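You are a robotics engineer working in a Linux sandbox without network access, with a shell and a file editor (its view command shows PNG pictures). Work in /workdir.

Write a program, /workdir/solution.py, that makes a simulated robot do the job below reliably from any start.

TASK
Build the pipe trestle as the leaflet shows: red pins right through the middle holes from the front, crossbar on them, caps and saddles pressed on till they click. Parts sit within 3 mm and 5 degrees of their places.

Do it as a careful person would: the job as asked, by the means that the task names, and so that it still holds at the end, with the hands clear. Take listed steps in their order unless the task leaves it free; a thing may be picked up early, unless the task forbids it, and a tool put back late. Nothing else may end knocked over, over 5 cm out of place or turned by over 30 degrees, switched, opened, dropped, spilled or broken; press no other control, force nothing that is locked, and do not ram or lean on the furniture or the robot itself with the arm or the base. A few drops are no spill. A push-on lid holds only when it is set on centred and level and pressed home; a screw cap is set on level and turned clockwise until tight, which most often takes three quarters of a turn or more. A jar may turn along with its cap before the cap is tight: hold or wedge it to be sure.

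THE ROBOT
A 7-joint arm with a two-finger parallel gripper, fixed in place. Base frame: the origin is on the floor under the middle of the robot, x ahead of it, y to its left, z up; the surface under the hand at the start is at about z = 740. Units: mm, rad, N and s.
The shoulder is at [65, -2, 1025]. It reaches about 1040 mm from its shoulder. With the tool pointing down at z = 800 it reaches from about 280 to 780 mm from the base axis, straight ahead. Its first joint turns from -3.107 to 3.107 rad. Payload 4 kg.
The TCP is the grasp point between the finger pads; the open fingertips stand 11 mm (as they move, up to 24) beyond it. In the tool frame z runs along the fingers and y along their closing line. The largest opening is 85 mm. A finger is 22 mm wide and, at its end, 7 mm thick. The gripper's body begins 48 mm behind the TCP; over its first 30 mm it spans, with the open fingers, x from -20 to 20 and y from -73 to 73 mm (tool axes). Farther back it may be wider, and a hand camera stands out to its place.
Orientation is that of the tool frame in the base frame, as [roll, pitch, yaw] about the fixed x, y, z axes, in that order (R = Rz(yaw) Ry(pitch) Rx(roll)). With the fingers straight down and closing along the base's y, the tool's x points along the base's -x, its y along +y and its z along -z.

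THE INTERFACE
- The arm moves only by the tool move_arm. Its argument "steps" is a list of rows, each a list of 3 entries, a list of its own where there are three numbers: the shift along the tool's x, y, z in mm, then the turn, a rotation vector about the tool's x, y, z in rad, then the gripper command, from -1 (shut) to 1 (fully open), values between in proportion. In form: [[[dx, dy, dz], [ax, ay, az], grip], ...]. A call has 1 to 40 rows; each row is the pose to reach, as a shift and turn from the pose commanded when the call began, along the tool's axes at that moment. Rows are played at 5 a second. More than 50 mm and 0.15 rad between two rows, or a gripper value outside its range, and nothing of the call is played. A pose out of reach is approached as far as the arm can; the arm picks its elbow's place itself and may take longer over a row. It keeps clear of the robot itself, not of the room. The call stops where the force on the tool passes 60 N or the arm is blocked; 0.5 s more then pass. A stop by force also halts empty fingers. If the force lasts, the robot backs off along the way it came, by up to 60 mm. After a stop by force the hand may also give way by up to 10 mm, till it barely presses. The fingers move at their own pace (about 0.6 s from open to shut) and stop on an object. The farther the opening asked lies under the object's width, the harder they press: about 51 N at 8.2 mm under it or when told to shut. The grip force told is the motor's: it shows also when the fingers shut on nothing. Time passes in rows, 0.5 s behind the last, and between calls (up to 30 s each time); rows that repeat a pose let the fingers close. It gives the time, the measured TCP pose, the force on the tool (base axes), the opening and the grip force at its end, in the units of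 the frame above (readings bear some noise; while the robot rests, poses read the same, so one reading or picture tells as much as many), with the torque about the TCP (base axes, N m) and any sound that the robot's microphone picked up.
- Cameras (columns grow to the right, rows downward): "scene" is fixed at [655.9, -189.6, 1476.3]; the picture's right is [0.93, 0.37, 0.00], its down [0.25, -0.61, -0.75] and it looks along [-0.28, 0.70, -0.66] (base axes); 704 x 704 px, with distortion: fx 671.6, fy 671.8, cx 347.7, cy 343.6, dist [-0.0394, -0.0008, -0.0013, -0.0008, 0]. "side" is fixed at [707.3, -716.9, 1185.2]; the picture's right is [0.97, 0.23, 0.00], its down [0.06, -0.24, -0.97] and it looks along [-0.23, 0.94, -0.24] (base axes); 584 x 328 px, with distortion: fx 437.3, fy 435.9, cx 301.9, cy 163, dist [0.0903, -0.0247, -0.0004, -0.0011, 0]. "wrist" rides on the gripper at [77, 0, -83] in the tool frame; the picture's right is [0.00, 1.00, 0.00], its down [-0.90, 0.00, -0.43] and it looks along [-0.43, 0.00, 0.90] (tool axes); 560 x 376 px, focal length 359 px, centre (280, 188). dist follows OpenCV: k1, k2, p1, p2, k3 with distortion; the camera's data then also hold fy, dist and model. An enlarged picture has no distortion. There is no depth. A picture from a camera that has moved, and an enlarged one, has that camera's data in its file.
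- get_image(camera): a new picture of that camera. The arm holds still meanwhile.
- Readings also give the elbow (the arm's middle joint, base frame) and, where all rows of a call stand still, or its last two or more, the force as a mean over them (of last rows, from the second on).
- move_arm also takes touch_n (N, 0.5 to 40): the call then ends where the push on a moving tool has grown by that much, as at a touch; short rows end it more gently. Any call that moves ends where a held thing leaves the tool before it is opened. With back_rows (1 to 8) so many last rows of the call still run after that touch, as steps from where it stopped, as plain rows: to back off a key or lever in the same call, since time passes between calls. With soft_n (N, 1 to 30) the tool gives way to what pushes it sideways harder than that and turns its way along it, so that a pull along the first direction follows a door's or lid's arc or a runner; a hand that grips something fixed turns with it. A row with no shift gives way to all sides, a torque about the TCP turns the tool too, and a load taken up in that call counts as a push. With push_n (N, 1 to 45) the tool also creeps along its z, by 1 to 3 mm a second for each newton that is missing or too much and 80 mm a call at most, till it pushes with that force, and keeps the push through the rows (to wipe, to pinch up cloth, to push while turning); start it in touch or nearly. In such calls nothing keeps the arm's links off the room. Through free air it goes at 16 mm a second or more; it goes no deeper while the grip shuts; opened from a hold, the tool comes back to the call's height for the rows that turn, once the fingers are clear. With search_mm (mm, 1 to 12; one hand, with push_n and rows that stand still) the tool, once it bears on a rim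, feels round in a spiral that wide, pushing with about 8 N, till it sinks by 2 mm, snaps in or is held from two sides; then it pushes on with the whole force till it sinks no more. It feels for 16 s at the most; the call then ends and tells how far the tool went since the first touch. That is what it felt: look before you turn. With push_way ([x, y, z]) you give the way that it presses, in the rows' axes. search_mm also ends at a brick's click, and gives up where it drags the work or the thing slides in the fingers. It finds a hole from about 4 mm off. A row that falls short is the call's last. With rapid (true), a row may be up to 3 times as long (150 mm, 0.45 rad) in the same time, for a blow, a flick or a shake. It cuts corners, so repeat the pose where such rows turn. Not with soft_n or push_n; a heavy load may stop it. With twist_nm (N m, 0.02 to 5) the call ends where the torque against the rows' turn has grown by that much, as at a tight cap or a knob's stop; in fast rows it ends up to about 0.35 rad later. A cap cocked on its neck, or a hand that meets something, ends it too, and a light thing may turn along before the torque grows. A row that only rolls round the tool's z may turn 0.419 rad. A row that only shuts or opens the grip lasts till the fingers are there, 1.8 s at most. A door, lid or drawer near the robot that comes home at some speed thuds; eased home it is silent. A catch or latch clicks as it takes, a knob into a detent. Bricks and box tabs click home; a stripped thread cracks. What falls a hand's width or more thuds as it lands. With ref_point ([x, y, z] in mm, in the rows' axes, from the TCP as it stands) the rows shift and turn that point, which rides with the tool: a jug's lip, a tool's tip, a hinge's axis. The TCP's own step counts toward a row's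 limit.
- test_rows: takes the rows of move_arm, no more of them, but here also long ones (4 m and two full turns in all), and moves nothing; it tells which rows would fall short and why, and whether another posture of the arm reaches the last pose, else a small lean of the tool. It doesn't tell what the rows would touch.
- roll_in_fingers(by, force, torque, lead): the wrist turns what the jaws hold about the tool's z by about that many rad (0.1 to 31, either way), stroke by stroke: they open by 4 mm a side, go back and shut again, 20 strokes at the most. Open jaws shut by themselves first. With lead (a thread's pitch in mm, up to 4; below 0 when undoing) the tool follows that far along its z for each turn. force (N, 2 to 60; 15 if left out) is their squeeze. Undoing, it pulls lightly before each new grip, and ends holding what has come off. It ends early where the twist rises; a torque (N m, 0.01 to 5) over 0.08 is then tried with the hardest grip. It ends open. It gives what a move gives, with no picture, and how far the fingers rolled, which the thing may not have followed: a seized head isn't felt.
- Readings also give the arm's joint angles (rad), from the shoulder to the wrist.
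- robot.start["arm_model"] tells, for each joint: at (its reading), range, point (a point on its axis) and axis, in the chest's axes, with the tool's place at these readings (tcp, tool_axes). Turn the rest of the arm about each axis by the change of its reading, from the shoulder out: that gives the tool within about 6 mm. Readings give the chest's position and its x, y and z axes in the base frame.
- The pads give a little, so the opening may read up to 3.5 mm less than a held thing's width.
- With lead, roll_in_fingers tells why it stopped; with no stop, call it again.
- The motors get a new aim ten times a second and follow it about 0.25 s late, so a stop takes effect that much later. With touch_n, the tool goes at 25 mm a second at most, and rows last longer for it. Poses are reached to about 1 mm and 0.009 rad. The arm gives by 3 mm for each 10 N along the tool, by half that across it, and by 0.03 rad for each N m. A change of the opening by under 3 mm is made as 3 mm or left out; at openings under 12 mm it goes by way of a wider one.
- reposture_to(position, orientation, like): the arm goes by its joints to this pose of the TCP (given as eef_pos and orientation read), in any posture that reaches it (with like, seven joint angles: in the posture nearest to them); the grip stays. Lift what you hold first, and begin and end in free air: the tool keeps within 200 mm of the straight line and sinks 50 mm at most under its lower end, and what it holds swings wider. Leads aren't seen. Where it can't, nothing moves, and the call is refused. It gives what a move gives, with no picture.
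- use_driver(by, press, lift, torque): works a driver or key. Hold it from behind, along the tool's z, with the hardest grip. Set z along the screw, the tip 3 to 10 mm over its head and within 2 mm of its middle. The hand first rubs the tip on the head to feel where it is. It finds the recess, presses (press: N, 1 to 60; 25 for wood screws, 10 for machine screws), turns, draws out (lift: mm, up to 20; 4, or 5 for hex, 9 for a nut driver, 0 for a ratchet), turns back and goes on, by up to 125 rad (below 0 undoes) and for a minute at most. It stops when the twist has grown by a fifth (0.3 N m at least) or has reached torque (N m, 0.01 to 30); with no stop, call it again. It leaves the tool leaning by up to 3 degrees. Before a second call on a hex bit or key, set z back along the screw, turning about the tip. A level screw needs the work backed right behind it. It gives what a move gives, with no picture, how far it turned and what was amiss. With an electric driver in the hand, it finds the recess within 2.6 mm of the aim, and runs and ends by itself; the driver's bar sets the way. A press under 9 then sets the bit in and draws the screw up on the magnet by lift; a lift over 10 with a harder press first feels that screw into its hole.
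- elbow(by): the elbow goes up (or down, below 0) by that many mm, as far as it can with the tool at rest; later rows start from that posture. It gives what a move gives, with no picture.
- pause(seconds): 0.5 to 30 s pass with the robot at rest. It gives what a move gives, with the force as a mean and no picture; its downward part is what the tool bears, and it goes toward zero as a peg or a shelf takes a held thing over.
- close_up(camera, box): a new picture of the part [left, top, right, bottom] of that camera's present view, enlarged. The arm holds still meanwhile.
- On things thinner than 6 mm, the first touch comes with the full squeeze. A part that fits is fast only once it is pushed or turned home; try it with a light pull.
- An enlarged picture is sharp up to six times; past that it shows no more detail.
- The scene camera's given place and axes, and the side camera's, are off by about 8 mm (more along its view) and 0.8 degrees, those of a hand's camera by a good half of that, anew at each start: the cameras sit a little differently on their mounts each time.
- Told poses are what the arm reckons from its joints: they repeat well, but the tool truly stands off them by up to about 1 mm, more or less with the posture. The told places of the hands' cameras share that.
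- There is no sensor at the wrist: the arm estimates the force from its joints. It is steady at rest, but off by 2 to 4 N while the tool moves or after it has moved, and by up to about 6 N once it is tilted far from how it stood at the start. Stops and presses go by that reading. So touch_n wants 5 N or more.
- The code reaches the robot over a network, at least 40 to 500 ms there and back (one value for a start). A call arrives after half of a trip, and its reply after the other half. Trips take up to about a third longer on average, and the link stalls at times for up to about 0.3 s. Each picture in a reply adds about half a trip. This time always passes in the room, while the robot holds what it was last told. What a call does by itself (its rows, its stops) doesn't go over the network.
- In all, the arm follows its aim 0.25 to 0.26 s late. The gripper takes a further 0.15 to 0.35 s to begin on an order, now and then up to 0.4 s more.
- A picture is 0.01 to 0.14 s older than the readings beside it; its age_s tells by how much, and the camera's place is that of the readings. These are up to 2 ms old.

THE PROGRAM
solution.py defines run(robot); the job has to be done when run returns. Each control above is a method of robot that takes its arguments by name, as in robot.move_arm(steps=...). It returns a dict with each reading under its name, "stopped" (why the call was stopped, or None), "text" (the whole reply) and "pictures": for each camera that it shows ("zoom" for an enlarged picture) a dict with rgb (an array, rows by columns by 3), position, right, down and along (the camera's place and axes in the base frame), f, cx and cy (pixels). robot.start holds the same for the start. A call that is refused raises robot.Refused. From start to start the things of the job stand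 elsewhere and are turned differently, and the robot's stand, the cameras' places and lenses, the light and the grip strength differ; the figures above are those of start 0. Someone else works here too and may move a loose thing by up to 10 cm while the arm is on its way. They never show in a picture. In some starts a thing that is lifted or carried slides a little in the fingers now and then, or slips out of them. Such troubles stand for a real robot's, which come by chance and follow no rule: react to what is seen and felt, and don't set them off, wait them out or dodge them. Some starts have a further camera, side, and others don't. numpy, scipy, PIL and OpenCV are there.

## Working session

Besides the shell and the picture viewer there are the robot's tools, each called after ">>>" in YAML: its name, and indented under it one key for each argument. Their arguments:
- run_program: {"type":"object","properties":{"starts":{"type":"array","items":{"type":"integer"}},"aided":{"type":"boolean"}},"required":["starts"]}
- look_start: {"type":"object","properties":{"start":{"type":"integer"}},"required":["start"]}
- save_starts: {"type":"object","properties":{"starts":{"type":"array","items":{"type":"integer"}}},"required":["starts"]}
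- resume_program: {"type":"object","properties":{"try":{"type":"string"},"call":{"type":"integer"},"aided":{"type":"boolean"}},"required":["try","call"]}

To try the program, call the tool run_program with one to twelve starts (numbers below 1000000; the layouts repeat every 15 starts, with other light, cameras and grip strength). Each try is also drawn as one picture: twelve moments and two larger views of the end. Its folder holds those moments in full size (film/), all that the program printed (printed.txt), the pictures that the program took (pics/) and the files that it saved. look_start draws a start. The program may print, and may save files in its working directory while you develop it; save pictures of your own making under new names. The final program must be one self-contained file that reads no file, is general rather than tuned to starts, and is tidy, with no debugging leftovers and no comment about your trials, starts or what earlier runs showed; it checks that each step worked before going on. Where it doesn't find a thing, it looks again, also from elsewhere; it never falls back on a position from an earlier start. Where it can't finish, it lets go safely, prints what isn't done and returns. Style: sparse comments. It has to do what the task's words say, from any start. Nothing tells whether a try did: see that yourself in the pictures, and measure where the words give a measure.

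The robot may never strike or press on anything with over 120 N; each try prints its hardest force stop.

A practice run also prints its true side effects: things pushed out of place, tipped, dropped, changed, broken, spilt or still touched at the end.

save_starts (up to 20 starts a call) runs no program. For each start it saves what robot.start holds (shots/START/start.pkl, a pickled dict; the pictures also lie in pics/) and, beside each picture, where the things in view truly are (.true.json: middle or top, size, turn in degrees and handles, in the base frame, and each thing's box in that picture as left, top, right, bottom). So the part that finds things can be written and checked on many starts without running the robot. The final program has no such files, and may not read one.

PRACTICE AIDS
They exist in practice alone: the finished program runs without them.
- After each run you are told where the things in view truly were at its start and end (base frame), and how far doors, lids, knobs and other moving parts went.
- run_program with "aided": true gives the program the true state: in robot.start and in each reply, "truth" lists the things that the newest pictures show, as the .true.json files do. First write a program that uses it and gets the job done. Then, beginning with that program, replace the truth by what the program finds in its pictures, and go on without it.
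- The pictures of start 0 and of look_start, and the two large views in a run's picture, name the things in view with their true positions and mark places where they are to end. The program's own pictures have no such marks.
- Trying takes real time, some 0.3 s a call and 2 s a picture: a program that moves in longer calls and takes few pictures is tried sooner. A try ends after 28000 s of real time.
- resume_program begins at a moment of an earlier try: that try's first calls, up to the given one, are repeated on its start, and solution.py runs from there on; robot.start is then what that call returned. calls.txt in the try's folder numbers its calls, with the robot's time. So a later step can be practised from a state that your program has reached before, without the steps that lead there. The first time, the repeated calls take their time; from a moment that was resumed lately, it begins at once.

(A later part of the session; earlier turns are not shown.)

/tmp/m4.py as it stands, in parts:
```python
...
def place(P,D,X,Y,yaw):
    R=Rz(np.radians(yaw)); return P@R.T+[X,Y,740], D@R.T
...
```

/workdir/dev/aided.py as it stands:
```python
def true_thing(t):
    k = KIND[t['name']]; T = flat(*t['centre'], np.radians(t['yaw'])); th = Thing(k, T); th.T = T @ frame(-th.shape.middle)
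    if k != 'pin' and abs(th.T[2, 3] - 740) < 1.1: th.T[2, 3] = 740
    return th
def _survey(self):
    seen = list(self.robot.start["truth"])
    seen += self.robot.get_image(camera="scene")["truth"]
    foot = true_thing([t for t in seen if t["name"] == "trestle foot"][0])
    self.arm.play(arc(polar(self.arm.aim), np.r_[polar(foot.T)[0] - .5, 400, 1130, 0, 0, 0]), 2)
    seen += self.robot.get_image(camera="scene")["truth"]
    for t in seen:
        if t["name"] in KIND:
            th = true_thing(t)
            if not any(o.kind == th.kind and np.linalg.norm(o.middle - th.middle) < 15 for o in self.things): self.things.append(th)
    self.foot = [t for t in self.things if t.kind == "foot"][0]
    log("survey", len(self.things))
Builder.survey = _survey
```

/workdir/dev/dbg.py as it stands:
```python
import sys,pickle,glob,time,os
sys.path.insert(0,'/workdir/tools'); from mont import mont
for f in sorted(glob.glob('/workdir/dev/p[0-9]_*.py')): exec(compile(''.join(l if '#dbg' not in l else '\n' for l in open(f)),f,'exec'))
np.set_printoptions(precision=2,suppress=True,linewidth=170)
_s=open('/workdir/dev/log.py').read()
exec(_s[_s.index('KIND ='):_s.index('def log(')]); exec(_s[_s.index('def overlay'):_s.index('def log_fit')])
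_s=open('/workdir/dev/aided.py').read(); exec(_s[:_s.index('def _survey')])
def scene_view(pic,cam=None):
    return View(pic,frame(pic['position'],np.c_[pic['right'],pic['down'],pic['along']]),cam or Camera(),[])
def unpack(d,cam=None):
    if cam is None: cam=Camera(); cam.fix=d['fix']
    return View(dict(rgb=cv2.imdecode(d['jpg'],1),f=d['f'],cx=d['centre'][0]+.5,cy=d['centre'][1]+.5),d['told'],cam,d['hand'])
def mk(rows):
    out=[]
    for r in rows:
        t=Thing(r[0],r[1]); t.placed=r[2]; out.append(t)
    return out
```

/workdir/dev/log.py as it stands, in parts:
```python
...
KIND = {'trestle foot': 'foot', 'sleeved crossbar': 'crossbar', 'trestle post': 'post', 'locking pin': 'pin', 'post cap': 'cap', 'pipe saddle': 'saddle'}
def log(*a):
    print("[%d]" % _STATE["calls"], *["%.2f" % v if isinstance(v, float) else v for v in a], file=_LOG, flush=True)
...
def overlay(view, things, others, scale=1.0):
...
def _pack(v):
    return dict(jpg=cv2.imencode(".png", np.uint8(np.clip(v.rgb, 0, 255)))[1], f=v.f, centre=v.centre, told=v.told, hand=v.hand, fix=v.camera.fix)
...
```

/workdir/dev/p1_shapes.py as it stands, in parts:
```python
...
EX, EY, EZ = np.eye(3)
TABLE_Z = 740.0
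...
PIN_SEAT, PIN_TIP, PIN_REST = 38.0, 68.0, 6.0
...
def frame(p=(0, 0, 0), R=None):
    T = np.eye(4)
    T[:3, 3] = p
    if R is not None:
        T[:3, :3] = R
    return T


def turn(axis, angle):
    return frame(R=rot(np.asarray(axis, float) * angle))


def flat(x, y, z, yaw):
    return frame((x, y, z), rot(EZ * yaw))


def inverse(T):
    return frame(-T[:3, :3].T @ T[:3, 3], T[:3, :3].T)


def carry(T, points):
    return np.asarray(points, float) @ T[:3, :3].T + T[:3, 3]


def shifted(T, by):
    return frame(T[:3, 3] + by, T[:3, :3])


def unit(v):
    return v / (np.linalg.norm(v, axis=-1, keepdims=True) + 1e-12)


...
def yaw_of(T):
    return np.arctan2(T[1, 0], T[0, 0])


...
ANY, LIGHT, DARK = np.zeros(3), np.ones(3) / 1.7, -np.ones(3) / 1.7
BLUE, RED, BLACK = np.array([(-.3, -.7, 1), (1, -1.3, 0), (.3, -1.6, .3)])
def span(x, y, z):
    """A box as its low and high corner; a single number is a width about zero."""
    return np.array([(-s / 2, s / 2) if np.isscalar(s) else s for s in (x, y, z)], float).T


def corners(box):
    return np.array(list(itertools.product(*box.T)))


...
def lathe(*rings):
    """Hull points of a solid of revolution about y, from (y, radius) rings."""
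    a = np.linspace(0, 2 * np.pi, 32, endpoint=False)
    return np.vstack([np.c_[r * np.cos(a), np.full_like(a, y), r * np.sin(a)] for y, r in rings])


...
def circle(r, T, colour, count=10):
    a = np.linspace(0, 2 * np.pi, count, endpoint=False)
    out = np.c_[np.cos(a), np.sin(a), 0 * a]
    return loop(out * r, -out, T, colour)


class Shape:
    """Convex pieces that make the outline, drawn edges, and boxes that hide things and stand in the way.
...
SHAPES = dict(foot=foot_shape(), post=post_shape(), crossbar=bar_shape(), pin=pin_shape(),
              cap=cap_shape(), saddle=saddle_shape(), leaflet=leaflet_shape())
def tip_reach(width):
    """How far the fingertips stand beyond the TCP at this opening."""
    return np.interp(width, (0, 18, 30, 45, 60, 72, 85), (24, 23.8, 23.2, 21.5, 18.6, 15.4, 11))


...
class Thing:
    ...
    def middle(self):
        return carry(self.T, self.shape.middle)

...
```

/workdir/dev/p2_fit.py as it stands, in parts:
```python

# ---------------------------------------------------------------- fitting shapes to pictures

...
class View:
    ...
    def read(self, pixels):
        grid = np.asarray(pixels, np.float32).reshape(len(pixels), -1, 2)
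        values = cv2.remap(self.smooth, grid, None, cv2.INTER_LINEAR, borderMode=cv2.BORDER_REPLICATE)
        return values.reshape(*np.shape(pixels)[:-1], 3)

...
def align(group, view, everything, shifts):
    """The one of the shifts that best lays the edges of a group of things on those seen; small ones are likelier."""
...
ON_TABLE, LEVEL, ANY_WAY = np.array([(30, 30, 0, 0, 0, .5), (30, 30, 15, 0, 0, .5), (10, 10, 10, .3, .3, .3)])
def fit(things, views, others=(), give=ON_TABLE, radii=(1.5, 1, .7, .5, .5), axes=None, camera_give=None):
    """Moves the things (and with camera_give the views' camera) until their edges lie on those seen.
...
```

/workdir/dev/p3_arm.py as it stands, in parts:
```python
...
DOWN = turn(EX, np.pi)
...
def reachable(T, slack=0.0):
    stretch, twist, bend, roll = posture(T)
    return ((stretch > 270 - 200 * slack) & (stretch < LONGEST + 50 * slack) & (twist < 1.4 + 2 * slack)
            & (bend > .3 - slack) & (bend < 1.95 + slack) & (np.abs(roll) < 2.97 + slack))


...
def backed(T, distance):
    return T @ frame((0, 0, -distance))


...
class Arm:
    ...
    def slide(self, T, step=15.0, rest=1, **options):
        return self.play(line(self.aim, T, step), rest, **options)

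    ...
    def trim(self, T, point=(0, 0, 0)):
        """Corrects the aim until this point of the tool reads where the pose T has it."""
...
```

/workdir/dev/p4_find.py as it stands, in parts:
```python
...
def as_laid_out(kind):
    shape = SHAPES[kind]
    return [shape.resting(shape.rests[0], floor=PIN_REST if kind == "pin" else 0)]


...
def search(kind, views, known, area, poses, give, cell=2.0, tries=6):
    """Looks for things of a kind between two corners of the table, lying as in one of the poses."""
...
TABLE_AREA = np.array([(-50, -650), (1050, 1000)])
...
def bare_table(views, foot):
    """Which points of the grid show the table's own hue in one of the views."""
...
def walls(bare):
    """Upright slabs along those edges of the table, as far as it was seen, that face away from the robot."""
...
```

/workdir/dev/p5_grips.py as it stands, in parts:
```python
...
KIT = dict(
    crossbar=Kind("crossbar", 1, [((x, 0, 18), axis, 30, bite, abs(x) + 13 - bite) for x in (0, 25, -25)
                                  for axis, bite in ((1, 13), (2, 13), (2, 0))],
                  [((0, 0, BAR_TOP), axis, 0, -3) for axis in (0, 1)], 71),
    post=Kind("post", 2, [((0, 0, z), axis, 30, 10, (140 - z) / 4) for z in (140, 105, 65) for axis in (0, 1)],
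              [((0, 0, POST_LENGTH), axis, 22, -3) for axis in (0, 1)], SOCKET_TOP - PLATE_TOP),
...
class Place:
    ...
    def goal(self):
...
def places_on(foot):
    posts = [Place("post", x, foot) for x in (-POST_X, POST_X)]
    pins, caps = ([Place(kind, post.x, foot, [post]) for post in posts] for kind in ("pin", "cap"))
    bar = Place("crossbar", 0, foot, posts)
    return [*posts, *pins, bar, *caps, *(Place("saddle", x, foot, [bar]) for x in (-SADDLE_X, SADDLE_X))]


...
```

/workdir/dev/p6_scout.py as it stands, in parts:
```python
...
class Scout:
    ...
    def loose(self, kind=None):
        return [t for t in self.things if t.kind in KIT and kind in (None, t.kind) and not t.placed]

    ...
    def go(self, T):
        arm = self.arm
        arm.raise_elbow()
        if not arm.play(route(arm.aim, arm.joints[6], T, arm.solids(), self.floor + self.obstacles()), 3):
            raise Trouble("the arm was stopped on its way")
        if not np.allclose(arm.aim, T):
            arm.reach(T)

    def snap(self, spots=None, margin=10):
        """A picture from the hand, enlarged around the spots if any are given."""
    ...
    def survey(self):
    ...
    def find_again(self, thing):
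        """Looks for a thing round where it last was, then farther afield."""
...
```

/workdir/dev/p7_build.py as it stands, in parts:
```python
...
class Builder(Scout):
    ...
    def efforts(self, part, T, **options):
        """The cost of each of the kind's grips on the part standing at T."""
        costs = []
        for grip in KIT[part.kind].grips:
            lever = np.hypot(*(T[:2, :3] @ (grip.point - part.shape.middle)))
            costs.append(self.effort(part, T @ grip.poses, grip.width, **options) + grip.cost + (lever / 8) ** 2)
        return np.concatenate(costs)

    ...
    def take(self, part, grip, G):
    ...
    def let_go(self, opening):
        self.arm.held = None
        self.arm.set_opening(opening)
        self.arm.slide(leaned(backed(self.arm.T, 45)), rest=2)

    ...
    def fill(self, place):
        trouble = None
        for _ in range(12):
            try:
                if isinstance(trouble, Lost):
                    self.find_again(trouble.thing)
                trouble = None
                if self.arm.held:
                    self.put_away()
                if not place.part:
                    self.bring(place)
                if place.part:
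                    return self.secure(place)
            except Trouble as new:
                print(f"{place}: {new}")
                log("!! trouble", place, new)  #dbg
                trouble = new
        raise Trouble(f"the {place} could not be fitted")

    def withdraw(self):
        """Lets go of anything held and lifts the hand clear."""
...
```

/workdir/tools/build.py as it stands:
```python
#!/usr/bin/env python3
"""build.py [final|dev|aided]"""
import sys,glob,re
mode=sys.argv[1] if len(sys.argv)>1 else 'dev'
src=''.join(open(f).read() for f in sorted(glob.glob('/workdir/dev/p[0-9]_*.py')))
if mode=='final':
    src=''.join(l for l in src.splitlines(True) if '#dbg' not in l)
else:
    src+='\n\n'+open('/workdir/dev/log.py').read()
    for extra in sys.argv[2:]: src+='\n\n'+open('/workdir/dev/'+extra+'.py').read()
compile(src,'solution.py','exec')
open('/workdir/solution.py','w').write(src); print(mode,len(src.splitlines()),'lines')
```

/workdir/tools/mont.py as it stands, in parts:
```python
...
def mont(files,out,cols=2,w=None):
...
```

```bash
cd /workdir && ls /tmp/*.py | head -40; cat > tools/layouts.py <<'P'
# exec after dbg.py: builder_for(n) gives an offline Builder with the true layout
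import json,types
def layout(n):
    seen=[]
    for f in glob.glob('/workdir/shots/%d/pics/*.true.json'%n): seen+=json.load(open(f))['things']
    things=[]
    for t in seen:
        if t['name'] in KIND:
            th=true_thing(t)
            if not any(o.kind==th.kind and np.linalg.norm(o.middle-th.middle)<15 for o in things): things.append(th)
    return things
def builder_for(n):
    start=pickle.load(open('/workdir/shots/%d/start.pkl'%n,'rb'))
    b=Builder(types.SimpleNamespace(start=start,Refused=KeyError))
    b.things=layout(n); b.foot=[t for t in b.things if t.kind=='foot'][0]
    sv=scene_view(start['pictures']['scene'])
    b.bare=bare_table([sv],b.foot); b.walls=walls(b.bare)
    b.things+=search('leaflet',[sv],[b.foot],TABLE_AREA,as_laid_out('leaflet'),ON_TABLE,5.0,1)
    for part in b.loose('pin'): b.floor.append((flat(*part.middle[:2], TABLE_Z, yaw_of(part.T)), span(90, 120, (0, PIN_REST))))
    return b
P
cat > /tmp/t2.py <<'P'
exec(open('/workdir/dev/dbg.py').read()); exec(open('/workdir/tools/layouts.py').read())
kind=KIT['pin']
for n in range(15):
    b=builder_for(n); P=places_on(b.foot)
    for pl,post in zip(P[:2],b.loose('post')):
        post.T=pl.goal; post.placed=True; pl.part=post
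    if not P[1].part or len(b.loose('pin'))<2: print(n,'incomplete'); continue
    for pl in P[2:4]:
        part=min(b.loose('pin'),key=lambda t:np.linalg.norm(t.middle-pl.goal[:3,3]))
        grips=[(g,G) for g in kind.grips for G in g.poses]
        shifts=[-pl.way*kind.depth/2,-pl.way*(kind.depth+kind.standoff)]
        seats=np.array([b.efforts(part,pl.goal@S,shifts=shifts,most_lean=.6)+c for S,c in kind.variants])
        tot=b.efforts(part,part.T)+seats.min(0)
        out={}
        for (g,G),c in zip(grips,tot):
            side='tip' if G[1,0]>0 else 'hnd'; lean=round(np.degrees(np.arcsin(G[1,2])),1)
            if np.isfinite(c) and -10<lean<40: out[side,lean]=min(out.get((side,lean),1e9),c)
        print(n,pl,' '.join('%s%g:%.0f'%(*k,v) for k,v in sorted(out.items())))
        part.placed=True; part.T=pl.goal
P
python3 /tmp/t2.py
```

```text
/tmp/a.py
/tmp/m.py
/tmp/m1.py
/tmp/m2.py
/tmp/m3.py
/tmp/m4.py
/tmp/m5.py
/tmp/t1.py
/tmp/t2.py
/tmp/t3.py
/tmp/t4.py
0 left pin tip-7.5:111 tip-0:69 tip7.5:76 tip15:94
0 right pin hnd7.5:63 hnd15:82 tip-7.5:89 tip-0:43 tip7.5:55 tip15:76
1 left pin tip-7.5:118 tip-0:108
1 right pin tip-7.5:94
2 left pin 
2 right pin 
3 left pin hnd-7.5:101 hnd0:54 tip-7.5:88 tip-0:41
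3 right pin hnd-7.5:102 hnd0:55 tip-7.5:87 tip-0:41
4 left pin tip-7.5:94 tip-0:49 tip7.5:60
4 right pin hnd-7.5:95 hnd0:49 hnd7.5:59 tip-7.5:118 tip-0:77 tip7.5:83
5 left pin hnd-7.5:122 hnd0:51 hnd7.5:62 hnd15:82 hnd22.5:107 tip-7.5:111 tip-0:42 tip7.5:55 tip15:78 tip22.5:108
5 right pin hnd-7.5:99 hnd0:51 hnd7.5:62 hnd15:82 hnd22.5:106 hnd30:135 tip-7.5:88 tip-0:42 tip7.5:55 tip15:78 tip22.5:107 tip30:141
6 left pin hnd-7.5:93 hnd0:46 tip-7.5:119 tip-0:77
6 right pin hnd-7.5:115 hnd0:105 tip-7.5:118
7 left pin hnd-7.5:95 hnd0:47 tip-7.5:94 tip-0:49
7 right pin hnd-7.5:95 hnd0:47 hnd7.5:58 tip-7.5:93 tip-0:47 tip7.5:61
8 left pin hnd-7.5:100 hnd0:52 hnd7.5:63 tip-7.5:88 tip-0:42 tip7.5:57
8 right pin hnd-7.5:99 hnd0:50 hnd7.5:62 hnd15:82 hnd22.5:108 tip-7.5:89 tip-0:43 tip7.5:57 tip15:82 tip22.5:113
9 left pin hnd-7.5:101 hnd0:52 hnd7.5:63 tip-7.5:88 tip-0:42 tip7.5:56
9 right pin hnd-7.5:99 hnd0:51 hnd7.5:62 tip-7.5:89 tip-0:42 tip7.5:56
10 left pin hnd-7.5:126 hnd0:58 hnd7.5:69 tip-7.5:88 tip-0:42 tip7.5:55
10 right pin hnd-7.5:102 hnd0:55 hnd7.5:66 tip-7.5:87 tip-0:41 tip7.5:54
11 left pin hnd-7.5:96 hnd0:46 hnd7.5:58 hnd15:78 hnd22.5:102 hnd30:128 tip-7.5:92 tip-0:46 tip7.5:61 tip15:84 tip22.5:111 tip30:140
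11 right pin hnd-7.5:95 hnd0:46 hnd7.5:58 hnd15:78 hnd22.5:101 hnd30:146 tip-7.5:92 tip-0:45 tip7.5:59 tip15:82 tip22.5:108 tip30:156
12 left pin hnd-7.5:98 hnd0:51 hnd7.5:62 tip-7.5:90 tip-0:44 tip7.5:57
12 right pin hnd-7.5:97 hnd0:50 hnd7.5:61 tip-7.5:90 tip-0:44 tip7.5:56
13 left pin hnd-7.5:94 hnd0:47 hnd7.5:58 tip-7.5:118 tip-0:76 tip7.5:83
13 right pin hnd-7.5:94 hnd0:47 hnd7.5:58 hnd15:77 hnd22.5:101 tip-7.5:95 tip-0:49 tip7.5:62 tip15:84 tip22.5:112
14 left pin hnd-7.5:93 hnd0:46 hnd7.5:57 hnd15:77 hnd22.5:101 tip-7.5:119 tip-0:77 tip7.5:86 tip15:107 tip22.5:134
14 right pin hnd-7.5:93 hnd0:45 hnd7.5:56 hnd15:76 hnd22.5:100 hnd30:145 tip-7.5:96 tip-0:50 tip7.5:63 tip15:86 tip22.5:112
```

```bash
cd /workdir && cat > dev/pintest.py <<'P'
def _pintest(robot):
    b = Builder(robot); b.survey(); P = places_on(b.foot); arm = b.arm
    b.fill(P[0]); place = P[2]; kind = KIT["pin"]; grip = kind.grips[0]; n = 0
    for flip, lean in itertools.product((0, np.pi), (0, 3, 6, 11)):
        try:
            part = b.loose("pin")[0]
            for s in (1, -1):
                tilt = np.radians(s * lean)
                G = frame(grip.point) @ turn(EZ, np.pi / 2) @ turn(EZ, flip) @ DOWN @ turn(EY, tilt) @ frame((0, 0, (6 - 11 * abs(np.sin(tilt))) / np.cos(tilt) - tip_reach(18)))
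                if G[1, 2] >= 0: break
            if not reachable(np.array([part.T @ G, place.goal @ G, backed(part.T @ G, 70)])).all():
                log("skip", flip, lean); continue
            home = part.T
            b.take(part, grip, G); home = part.T * 0 + home
            home = shifted(home, 0 * EZ)
            b.go(shifted(place.goal @ inverse(arm.in_hand), -place.way * (kind.depth + kind.standoff)))
            handle = carry(part.T, [*corners(span(18, (-15, 25), 18))])
            views = [b.snap(carry(part.T, part.shape.corners), 10), b.snap(handle, 6)]
            pickle.dump(dict(views=[_pack(v) for v in views], things=[(t.kind, t.T, t.placed, t is part) for t in b.things], tool=arm.T, lean=lean, flip=flip), open("pin%d.pkl" % n, "wb")); n += 1
            T = home @ inverse(arm.in_hand)
            b.go(shifted(T, 40 * EZ)); arm.trim(shifted(T, 8 * EZ)); arm.slide(shifted(T, -1 * EZ), 3, touch_n=6)
            b.let_go(34); part.T = home
        except Trouble as t:
            log("!! trouble", t)
            if isinstance(t, Lost): b.find_again(t.thing)
    b.withdraw()
_run = _pintest
P
python3 tools/build.py dev pintest
```

```text
dev 1576 lines
```

>>> run_program:
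  starts: [20,26,29]

```text
start 20: the program ran to its end; ended at 485 s after 245 calls; force stops 0; side effects: none; picture: runs/013_start20/film.png
truly, at the start (base frame, mm): trestle foot middle [516.0, 384.0, 767.0], turned -109.0 degrees; sleeved crossbar middle [256.0, 499.0, 758.0], turned 180.0 degrees; trestle post middle [308.0, 658.0, 825.0], turned -166.0 degrees; locking pin middle [571.0, 146.0, 755.0], turned -42.0 degrees; trestle post middle [192.0, 682.0, 825.0], turned 22.0 degrees; locking pin middle [615.0, 105.0, 755.0], turned -42.0 degrees; post cap middle [680.0, 286.0, 750.0], turned 119.0 degrees; pipe saddle middle [720.0, 345.0, 755.0], turned -37.0 degrees; post cap middle [642.0, 242.0, 750.0], turned -67.0 degrees; pipe saddle middle [803.0, 308.0, 755.0], turned -68.0 degrees; pin rest middle [591.0, 123.0, 748.0], turned -42.0 degrees
truly, at the end (base frame, mm): trestle foot middle [516.0, 384.0, 767.0], turned -109.0 degrees; sleeved crossbar middle [256.0, 499.0, 758.0], turned 180.0 degrees; trestle post middle [548.0, 479.0, 837.0], turned 161.0 degrees; locking pin middle [573.0, 145.0, 755.0], turned -43.0 degrees; trestle post middle [192.0, 682.0, 825.0], turned 22.0 degrees; locking pin middle [617.0, 104.0, 755.0], turned -43.0 degrees; post cap middle [680.0, 286.0, 750.0], turned 119.0 degrees; pipe saddle middle [720.0, 345.0, 755.0], turned -37.0 degrees; post cap middle [642.0, 242.0, 750.0], turned -67.0 degrees; pipe saddle middle [803.0, 308.0, 755.0], turned -68.0 degrees; pin rest middle [592.0, 122.0, 748.0], turned -43.0 degrees
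truly, parts that move: brown sample box lid flap turns from 90 (shut) to 0 (open) degrees: 0 at the start, 0 to 0 on the way, 0 at the end

start 26: the program ran to its end; ended at 397 s after 206 calls; force stops 0; side effects: none; picture: runs/013_start26/film.png
truly, at the start (base frame, mm): trestle foot middle [487.0, 280.0, 767.0], turned 49.0 degrees; sleeved crossbar middle [298.0, 337.0, 758.0], turned -114.0 degrees; trestle post middle [326.0, 583.0, 825.0], turned -135.0 degrees; locking pin middle [501.0, 81.0, 755.0], turned -22.0 degrees; trestle post middle [213.0, 646.0, 825.0], turned -114.0 degrees; locking pin middle [557.0, 58.0, 755.0], turned -22.0 degrees; post cap middle [579.0, 230.0, 750.0], turned 26.0 degrees; pipe saddle middle [685.0, 230.0, 755.0], turned 36.0 degrees; post cap middle [630.0, 10.0, 750.0], turned -71.0 degrees; pipe saddle middle [764.0, 164.0, 755.0], turned -33.0 degrees; pin rest middle [528.0, 66.0, 748.0], turned -22.0 degrees; leaflet middle [650.0, 508.0, 873.0], turned -45.0 degrees
truly, at the end (base frame, mm): trestle foot middle [487.0, 280.0, 767.0], turned 49.0 degrees; sleeved crossbar middle [298.0, 337.0, 758.0], turned -114.0 degrees; trestle post middle [421.0, 205.0, 837.0], turned -131.0 degrees; locking pin middle [505.0, 91.0, 755.0], turned -24.0 degrees; trestle post middle [213.0, 646.0, 825.0], turned -114.0 degrees; locking pin middle [558.0, 59.0, 755.0], turned -21.0 degrees; post cap middle [579.0, 230.0, 750.0], turned 26.0 degrees; pipe saddle middle [685.0, 230.0, 755.0], turned 36.0 degrees; post cap middle [630.0, 10.0, 750.0], turned -71.0 degrees; pipe saddle middle [764.0, 164.0, 755.0], turned -33.0 degrees; pin rest middle [528.0, 67.0, 748.0], turned -22.0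 degrees
truly, parts that move: brown sample box lid flap turns from 90 (shut) to 0 (open) degrees: 0 at the start, 0 to 0 on the way, 0 at the end; brown sample box left lid wing turns from 90 (shut) to 0 (open) degrees: 0 at the start, 0 to 0 on the way, 0 at the end; brown sample box lid turns from 90 (shut) to 0 (open) degrees: 0 at the start, 0 to 0 on the way, 0 at the end

start 29: the program crashed; ended at 53 s after 24 calls; force stops 0; side effects: none; picture: runs/013_start29/film.png
truly, at the start (base frame, mm): trestle foot middle [482.0, -4.0, 767.0], turned 84.0 degrees; sleeved crossbar middle [352.0, 208.0, 758.0], turned -104.0 degrees; trestle post middle [584.0, -154.0, 825.0], turned 88.0 degrees; locking pin middle [363.0, -282.0, 755.0], turned -84.0 degrees; trestle post middle [602.0, -40.0, 825.0], turned -133.0 degrees; locking pin middle [368.0, -342.0, 755.0], turned -84.0 degrees; post cap middle [518.0, -252.0, 750.0], turned -102.0 degrees; pipe saddle middle [589.0, -265.0, 755.0], turned -116.0 degrees; post cap middle [500.0, -368.0, 750.0], turned -92.0 degrees; pipe saddle middle [676.0, -367.0, 755.0], turned -157.0 degrees; leaflet middle [793.0, -29.0, 873.0], turned -107.0 degrees; pin rest middle [362.0, -313.0, 748.0], turned -85.0 degrees
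truly, at the end (base frame, mm): trestle foot middle [482.0, -4.0, 767.0], turned 84.0 degrees; sleeved crossbar middle [352.0, 208.0, 758.0], turned -104.0 degrees; trestle post middle [584.0, -154.0, 825.0], turned 88.0 degrees; locking pin middle [363.0, -282.0, 755.0], turned -84.0 degrees; trestle post middle [602.0, -40.0, 825.0], turned -133.0 degrees; locking pin middle [368.0, -342.0, 755.0], turned -84.0 degrees; post cap middle [518.0, -252.0, 750.0], turned -102.0 degrees; pipe saddle middle [589.0, -265.0, 755.0], turned -116.0 degrees; post cap middle [500.0, -368.0, 750.0], turned -92.0 degrees; pipe saddle middle [676.0, -367.0, 755.0], turned -157.0 degrees
truly, parts that move: brown sample box lid flap turns from 90 (shut) to 0 (open) degrees: 0 at the start, 0 to 0 on the way, 0 at the end
Traceback (most recent call last):
  File "solution.py", line 1529, in run
    _run(_Spy(robot))
    ~~~~^^^^^^^^^^^^^
  File "solution.py", line 1551, in _pintest
    b = Builder(robot); b.survey(); P = places_on(b.foot); arm = b.arm
                        ~~~~~~~~^^
  File "solution.py", line 1134, in survey
    scene.told = self.find_foot(views) @ scene.told
                 ~~~~~~~~~~~~~~^^^^^^^
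  File "solution.py", line 1115, in find_foot
    raise Trouble("the foot is not to be seen")
<run_path>.Trouble: the foot is not to be seen
```

```bash
cd /workdir; grep -v " mv " runs/013_start29/log.txt | cut -c1-250; ls runs/013_start29 runs/013_start29/pics; ls runs/013_start2[06]/pin*.pkl; grep -h "skip\|trouble" runs/013_start2[06]/log.txt; python3 - <<'P'
exec(open('/workdir/dev/dbg.py').read())
fs=sorted(glob.glob('/workdir/runs/013_start29/pics/*.png'))
fs=[f for f in fs if not f.split('/')[-1].startswith('000')]
mont([cv2.resize(cv2.imread(f),(420,282)) for f in fs],'/tmp/m.png',3)
P
```

```text
[3] search foot 0.54/0.92/108 0.39/0.61/37 0.37/0.61/35 0.36/0.60/33 best foot (486.3 -6.0 777.6) yaw 84.1 tilt 0.0 sc 0.92 ev 108
[24] views 10
[24] search foot 0.64/0.42/-27 0.44/0.30/-112 0.39/0.27/-167 0.38/0.29/-150 best foot (483.3 -12.0 766.9) yaw 83.9 tilt 0.0 sc 0.42 ev -27
[24] cpu 2.56
runs/013_start29:
calls.txt
film
film.png
log.txt
pics
printed.txt
solution.py

runs/013_start29/pics:
000_scene.json
000_scene.png
000_side.json
000_side.png
000_wrist.json
000_wrist.png
004_scene.json
004_scene.png
009_wrist.json
009_wrist.png
011_wrist.json
011_wrist.png
014_wrist.json
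014_wrist.png
016_wrist.json
016_wrist.png
019_wrist.json
019_wrist.png
021_wrist.json
021_wrist.png
024_wrist.json
024_wrist.png
026_wrist.json
026_wrist.png
029_wrist.json
029_wrist.png
031_wrist.json
031_wrist.png
runs/013_start20/pin0.pkl
runs/013_start20/pin1.pkl
runs/013_start20/pin2.pkl
runs/013_start20/pin3.pkl
runs/013_start20/pin4.pkl
runs/013_start20/pin5.pkl
runs/013_start20/pin6.pkl
runs/013_start20/pin7.pkl
runs/013_start26/pin0.pkl
runs/013_start26/pin1.pkl
runs/013_start26/pin2.pkl
runs/013_start26/pin3.pkl
runs/013_start26/pin4.pkl
runs/013_start26/pin5.pkl
runs/013_start26/pin6.pkl
[89] !! trouble the pin slipped out of the fingers
```

View /tmp/m.png

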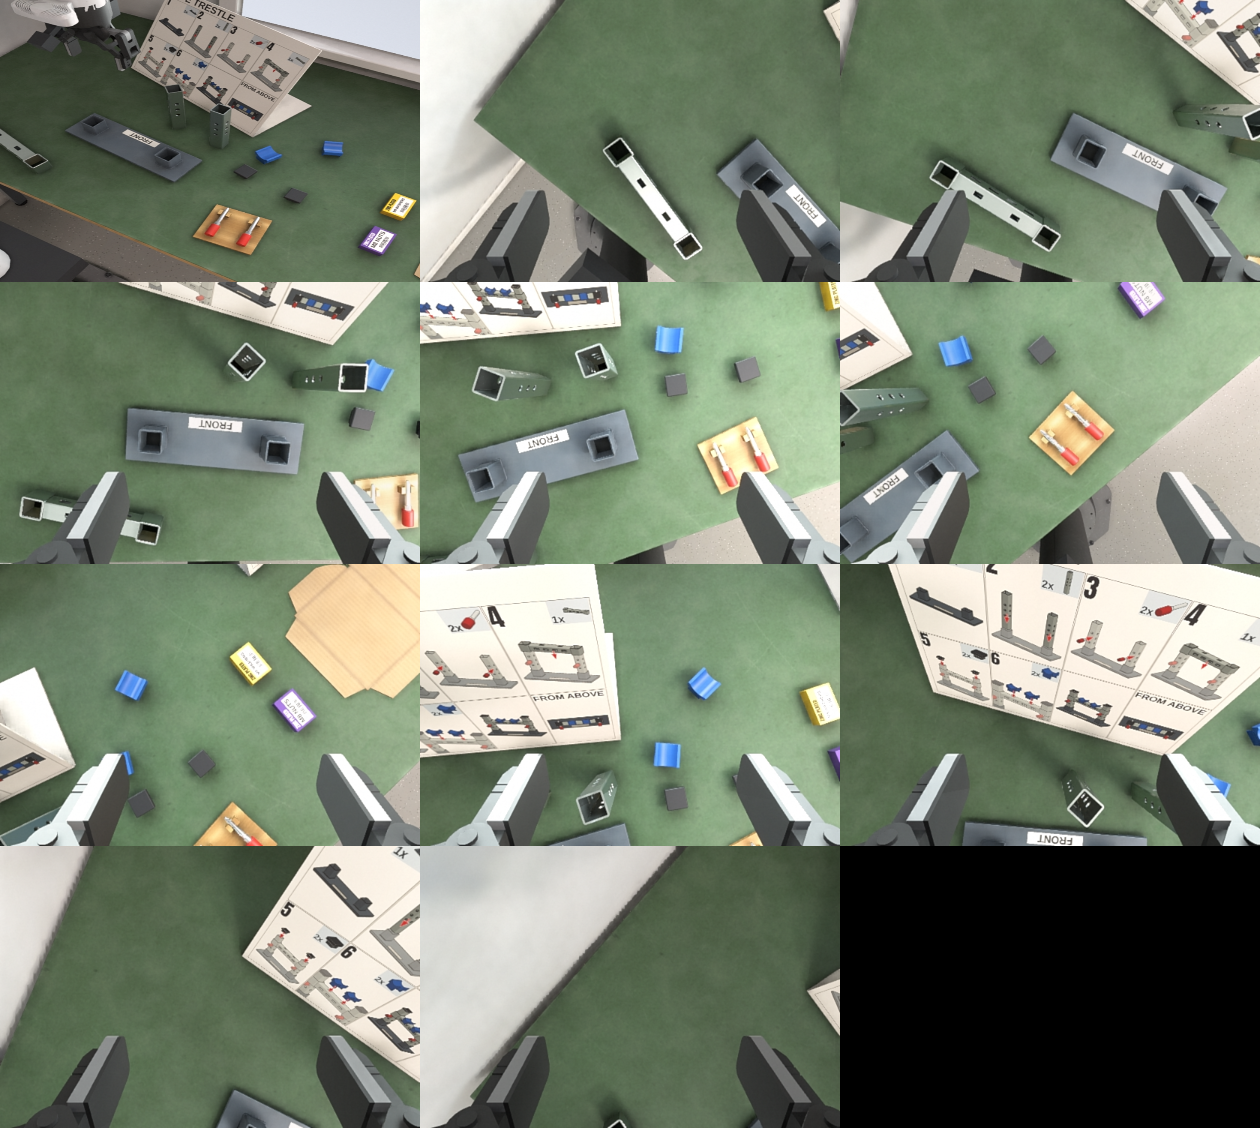

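```bash
cd /workdir && cat > /tmp/t3.py <<'P'
exec(open('/workdir/dev/dbg.py').read())
ims=[]
for f in sorted(glob.glob('/workdir/runs/013_start2*/pin*.pkl')):
    d=pickle.load(open(f,'rb')); v=unpack(d['views'][1]); th=mk(d['things']); p=[t for t,r in zip(th,d['things']) if r[3]][0]
    im=overlay(v,[p],th)[:,160:400]
    cv2.putText(im,'%s %d'%('tip' if (inverse(d['tool'])@p.T)[0,1]>0 else 'hnd',d['lean']),(4,18),0,.6,(255,255,255),2)
    ims.append(im); print(f,v.f)
mont(ims,'/tmp/m.png',8)
P
python3 /tmp/t3.py
```

```text
/workdir/runs/013_start20/pin0.pkl 850.0
/workdir/runs/013_start20/pin1.pkl 855.4
/workdir/runs/013_start20/pin2.pkl 855.4
/workdir/runs/013_start20/pin3.pkl 866.3
/workdir/runs/013_start20/pin4.pkl 902.6
/workdir/runs/013_start20/pin5.pkl 919.1
/workdir/runs/013_start20/pin6.pkl 936.2
/workdir/runs/013_start20/pin7.pkl 977.1
/workdir/runs/013_start26/pin0.pkl 792.4
/workdir/runs/013_start26/pin1.pkl 808.4
/workdir/runs/013_start26/pin2.pkl 818.2
/workdir/runs/013_start26/pin3.pkl 850.0
/workdir/runs/013_start26/pin4.pkl 866.3
/workdir/runs/013_start26/pin5.pkl 875.1
/workdir/runs/013_start26/pin6.pkl 906.7
```

View /tmp/m.png

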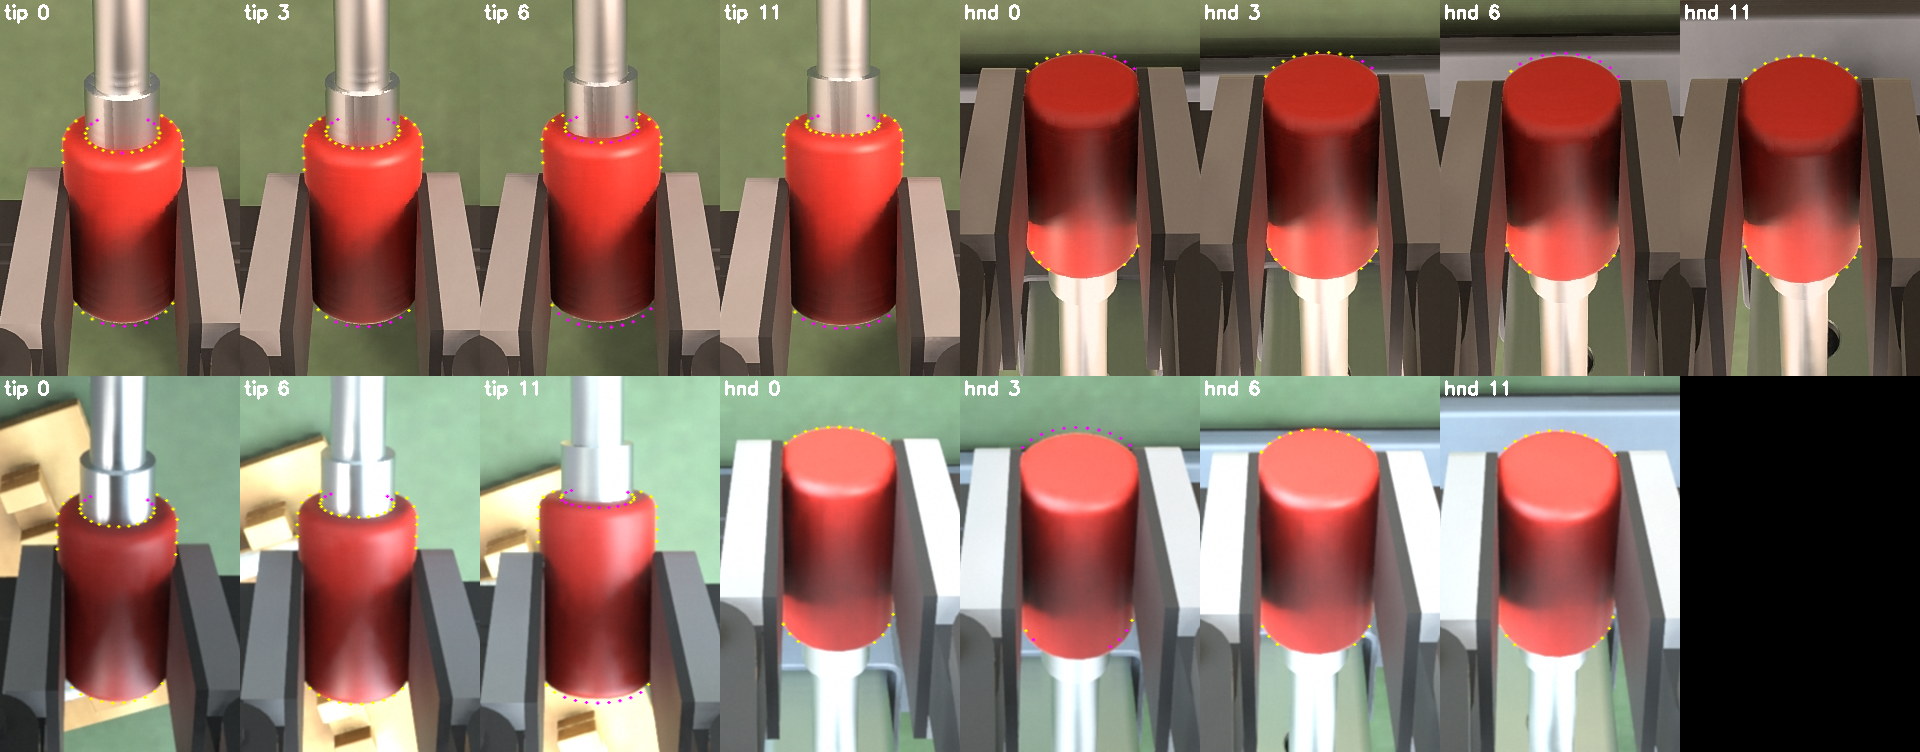

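```bash
cd /workdir && cat > /tmp/t4.py <<'P'
exec(open('/workdir/dev/dbg.py').read())
import sys
def pin_shape2(rr=8.5,yy=-14.5,col=LIGHT,collar_col=ANY,shaft=None):
    pieces = [(lathe((-15, 7.3), (-14.5, 8.5), (-13.2, 9), (13.2, 9), (14.5, 8.5), (15, 7.3)), RED),
              (lathe((15, 5.5), (23, 5.5)), collar_col), (lathe((23, 4), (57, 4)), shaft),
              (lathe((56, 3.9), (62, 3.9), (PIN_TIP, 1.5)), ANY)]
    collar = circle(5.5, frame((0, 15, 0)) @ turn(EX, -np.pi / 2), -RED, 24)
    rear = circle(rr, frame((0, yy, 0)) @ turn(EX, np.pi / 2), col, 36)
    rear[:,:3]; 
    boxes = [span(18, (-14.4,15), 18), span(7.5, (15, PIN_TIP), 7.5)]
    return Shape(pieces, [collar,rear], boxes, 1, ((0, 0), (-6, 0)))
def est(v,th,p,tool,T0):
    across=tool[:3,1]; level=unit(np.cross(across,EZ)); axes=np.c_[level,across,np.cross(level,across)]
    res=[]
    for pitch in np.radians((0,5,10,15,21)):
        p.T=T0@turn(EX,-pitch)
        p.T=shifted(p.T,align([p],v,th,np.array([a*level+b*axes[:,2] for a in np.arange(-3,3.1,.5) for b in (0,-1,-2,-4,-6)])))
        fit([p],[v],[t for t in th if t is not p],np.array([1,1,2,0,.03,0]),axes=axes)
        res.append((p.evidence,p.score,p.T))
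    return res
for name,kw in dict(a=dict(),b=dict(col=ANY),c=dict(rr=8.8,yy=-14),d=dict(collar_col=None),e=dict(shaft=ANY)).items():
    SHAPES['pin']=pin_shape2(**kw); out=[]; ims=[]
    for f in sorted(glob.glob('/workdir/runs/013_start2*/pin*.pkl')):
        d=pickle.load(open(f,'rb')); th=mk(d['things']); p=[t for t,r in zip(th,d['things']) if r[3]][0]; true=p.T
        T0=true@frame((0,-4,0))@turn(EX,np.radians(d['lean']))@frame((0,4,0))
        row=''
        for v in map(unpack,d['views']):
            res=est(v,th,p,d['tool'],T0); best=max(res,key=lambda r:r[0]); p.T=best[2]
            dp=np.degrees(np.arcsin(true[2,1])-np.arcsin(best[2][2,1])); dz=(carry(best[2],(0,68,0))-carry(true,(0,68,0)))[2]
            row+=' %5.1fd %5.1fmm %.2f |'%(dp,dz,best[1])
        out.append('%s %2d'%('tip' if (inverse(d['tool'])@true)[0,1]>0 else 'hnd',d['lean'])+row)
        ims.append(overlay(v,[p],th)[:,160:400])
    if name=='a': mont(ims,'/tmp/m.png',8); table=[o for o in out]
    else: table=[t+'   '+o[6:].split('|')[1] for t,o in zip(table,out)]
print('\n'.join(table))
P
python3 /tmp/t4.py
```

```text
tip  0  -0.3d  -0.4mm 0.87 |  -0.2d  -0.4mm 0.92 |     -0.2d  -0.4mm 0.92      -0.2d  -0.4mm 0.92      -0.2d  -0.5mm 0.91      -0.3d  -0.2mm 0.94 
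tip  3  -1.8d   2.2mm 0.93 |  -1.6d   1.9mm 0.92 |     -1.6d   1.9mm 0.92      -1.6d   1.9mm 0.92      -1.7d   2.2mm 0.90      -1.5d   1.8mm 0.93 
tip  6  -1.0d   0.2mm 0.94 |  -1.0d   0.8mm 0.92 |     -1.0d   0.8mm 0.92      -1.0d   0.8mm 0.92      -0.5d  -0.3mm 0.88      -0.7d   0.1mm 0.90 
tip 11  -0.8d  -0.2mm 0.88 |  -1.0d   0.5mm 0.93 |     -1.0d   0.5mm 0.93      -1.0d   0.5mm 0.93      -1.2d   0.9mm 0.91      -0.9d   0.4mm 0.93 
hnd  0   4.5d  -4.7mm 0.88 |   4.4d  -4.8mm 0.93 |      4.2d  -4.4mm 0.94       1.3d  -1.4mm 0.97       4.4d  -4.8mm 0.93       3.8d  -3.9mm 0.94 
hnd  3   1.4d  -1.4mm 0.91 |   1.6d  -2.2mm 0.92 |      1.6d  -1.9mm 0.93       2.1d  -1.8mm 0.91       1.7d  -2.5mm 0.91       4.7d  -4.6mm 0.92 
hnd  6   0.1d   0.5mm 0.66 |   0.2d  -0.4mm 0.72 |      0.3d  -0.4mm 0.94       2.2d  -2.6mm 0.66       3.3d  -3.4mm 0.71       0.2d  -0.4mm 0.76 
hnd 11  -0.3d  -0.3mm 0.72 |   0.2d  -0.4mm 0.76 |      0.7d  -0.3mm 0.97      -0.2d  -0.6mm 0.73      -0.8d   1.4mm 0.67       0.1d  -0.3mm 0.81 
tip  0  -0.9d   0.3mm 0.84 |  -0.3d  -0.2mm 0.93 |     -0.3d  -0.2mm 0.93      -0.3d  -0.2mm 0.93      -0.3d  -0.3mm 0.91      -0.4d  -0.1mm 0.91 
tip  6  -1.1d   0.8mm 0.84 |  -0.8d   0.6mm 0.92 |     -0.8d   0.6mm 0.92      -0.8d   0.6mm 0.92      -0.8d   0.6mm 0.90      -0.8d   0.7mm 0.94 
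tip 11   3.8d  -7.2mm 0.80 |  -0.0d   0.0mm 0.80 |     -0.0d   0.0mm 0.80      -0.0d   0.0mm 0.80      -0.5d   1.0mm 0.77       0.1d  -0.2mm 0.81 
hnd  0   0.1d  -0.6mm 0.84 |   4.2d  -4.1mm 0.91 |      4.1d  -4.2mm 0.93       0.6d  -1.0mm 0.85       4.1d  -4.0mm 0.91       4.2d  -4.1mm 0.87 
hnd  3   6.6d  -7.0mm 0.77 |   6.2d  -7.1mm 0.90 |      6.0d  -6.9mm 0.95       2.2d  -1.8mm 0.94       6.6d  -7.5mm 0.86       6.1d  -7.0mm 0.85 
hnd  6   3.2d  -2.8mm 0.86 |   3.1d  -2.7mm 0.93 |      3.2d  -2.8mm 0.96       0.4d  -0.1mm 0.87       3.3d  -2.8mm 0.96       3.2d  -2.7mm 0.89 
hnd 11   2.5d  -2.6mm 0.66 |   1.0d  -0.7mm 0.74 |      1.0d  -0.7mm 1.00      -0.4d  -0.0mm 0.70       2.2d  -2.6mm 0.72       1.1d  -0.8mm 0.80 
```

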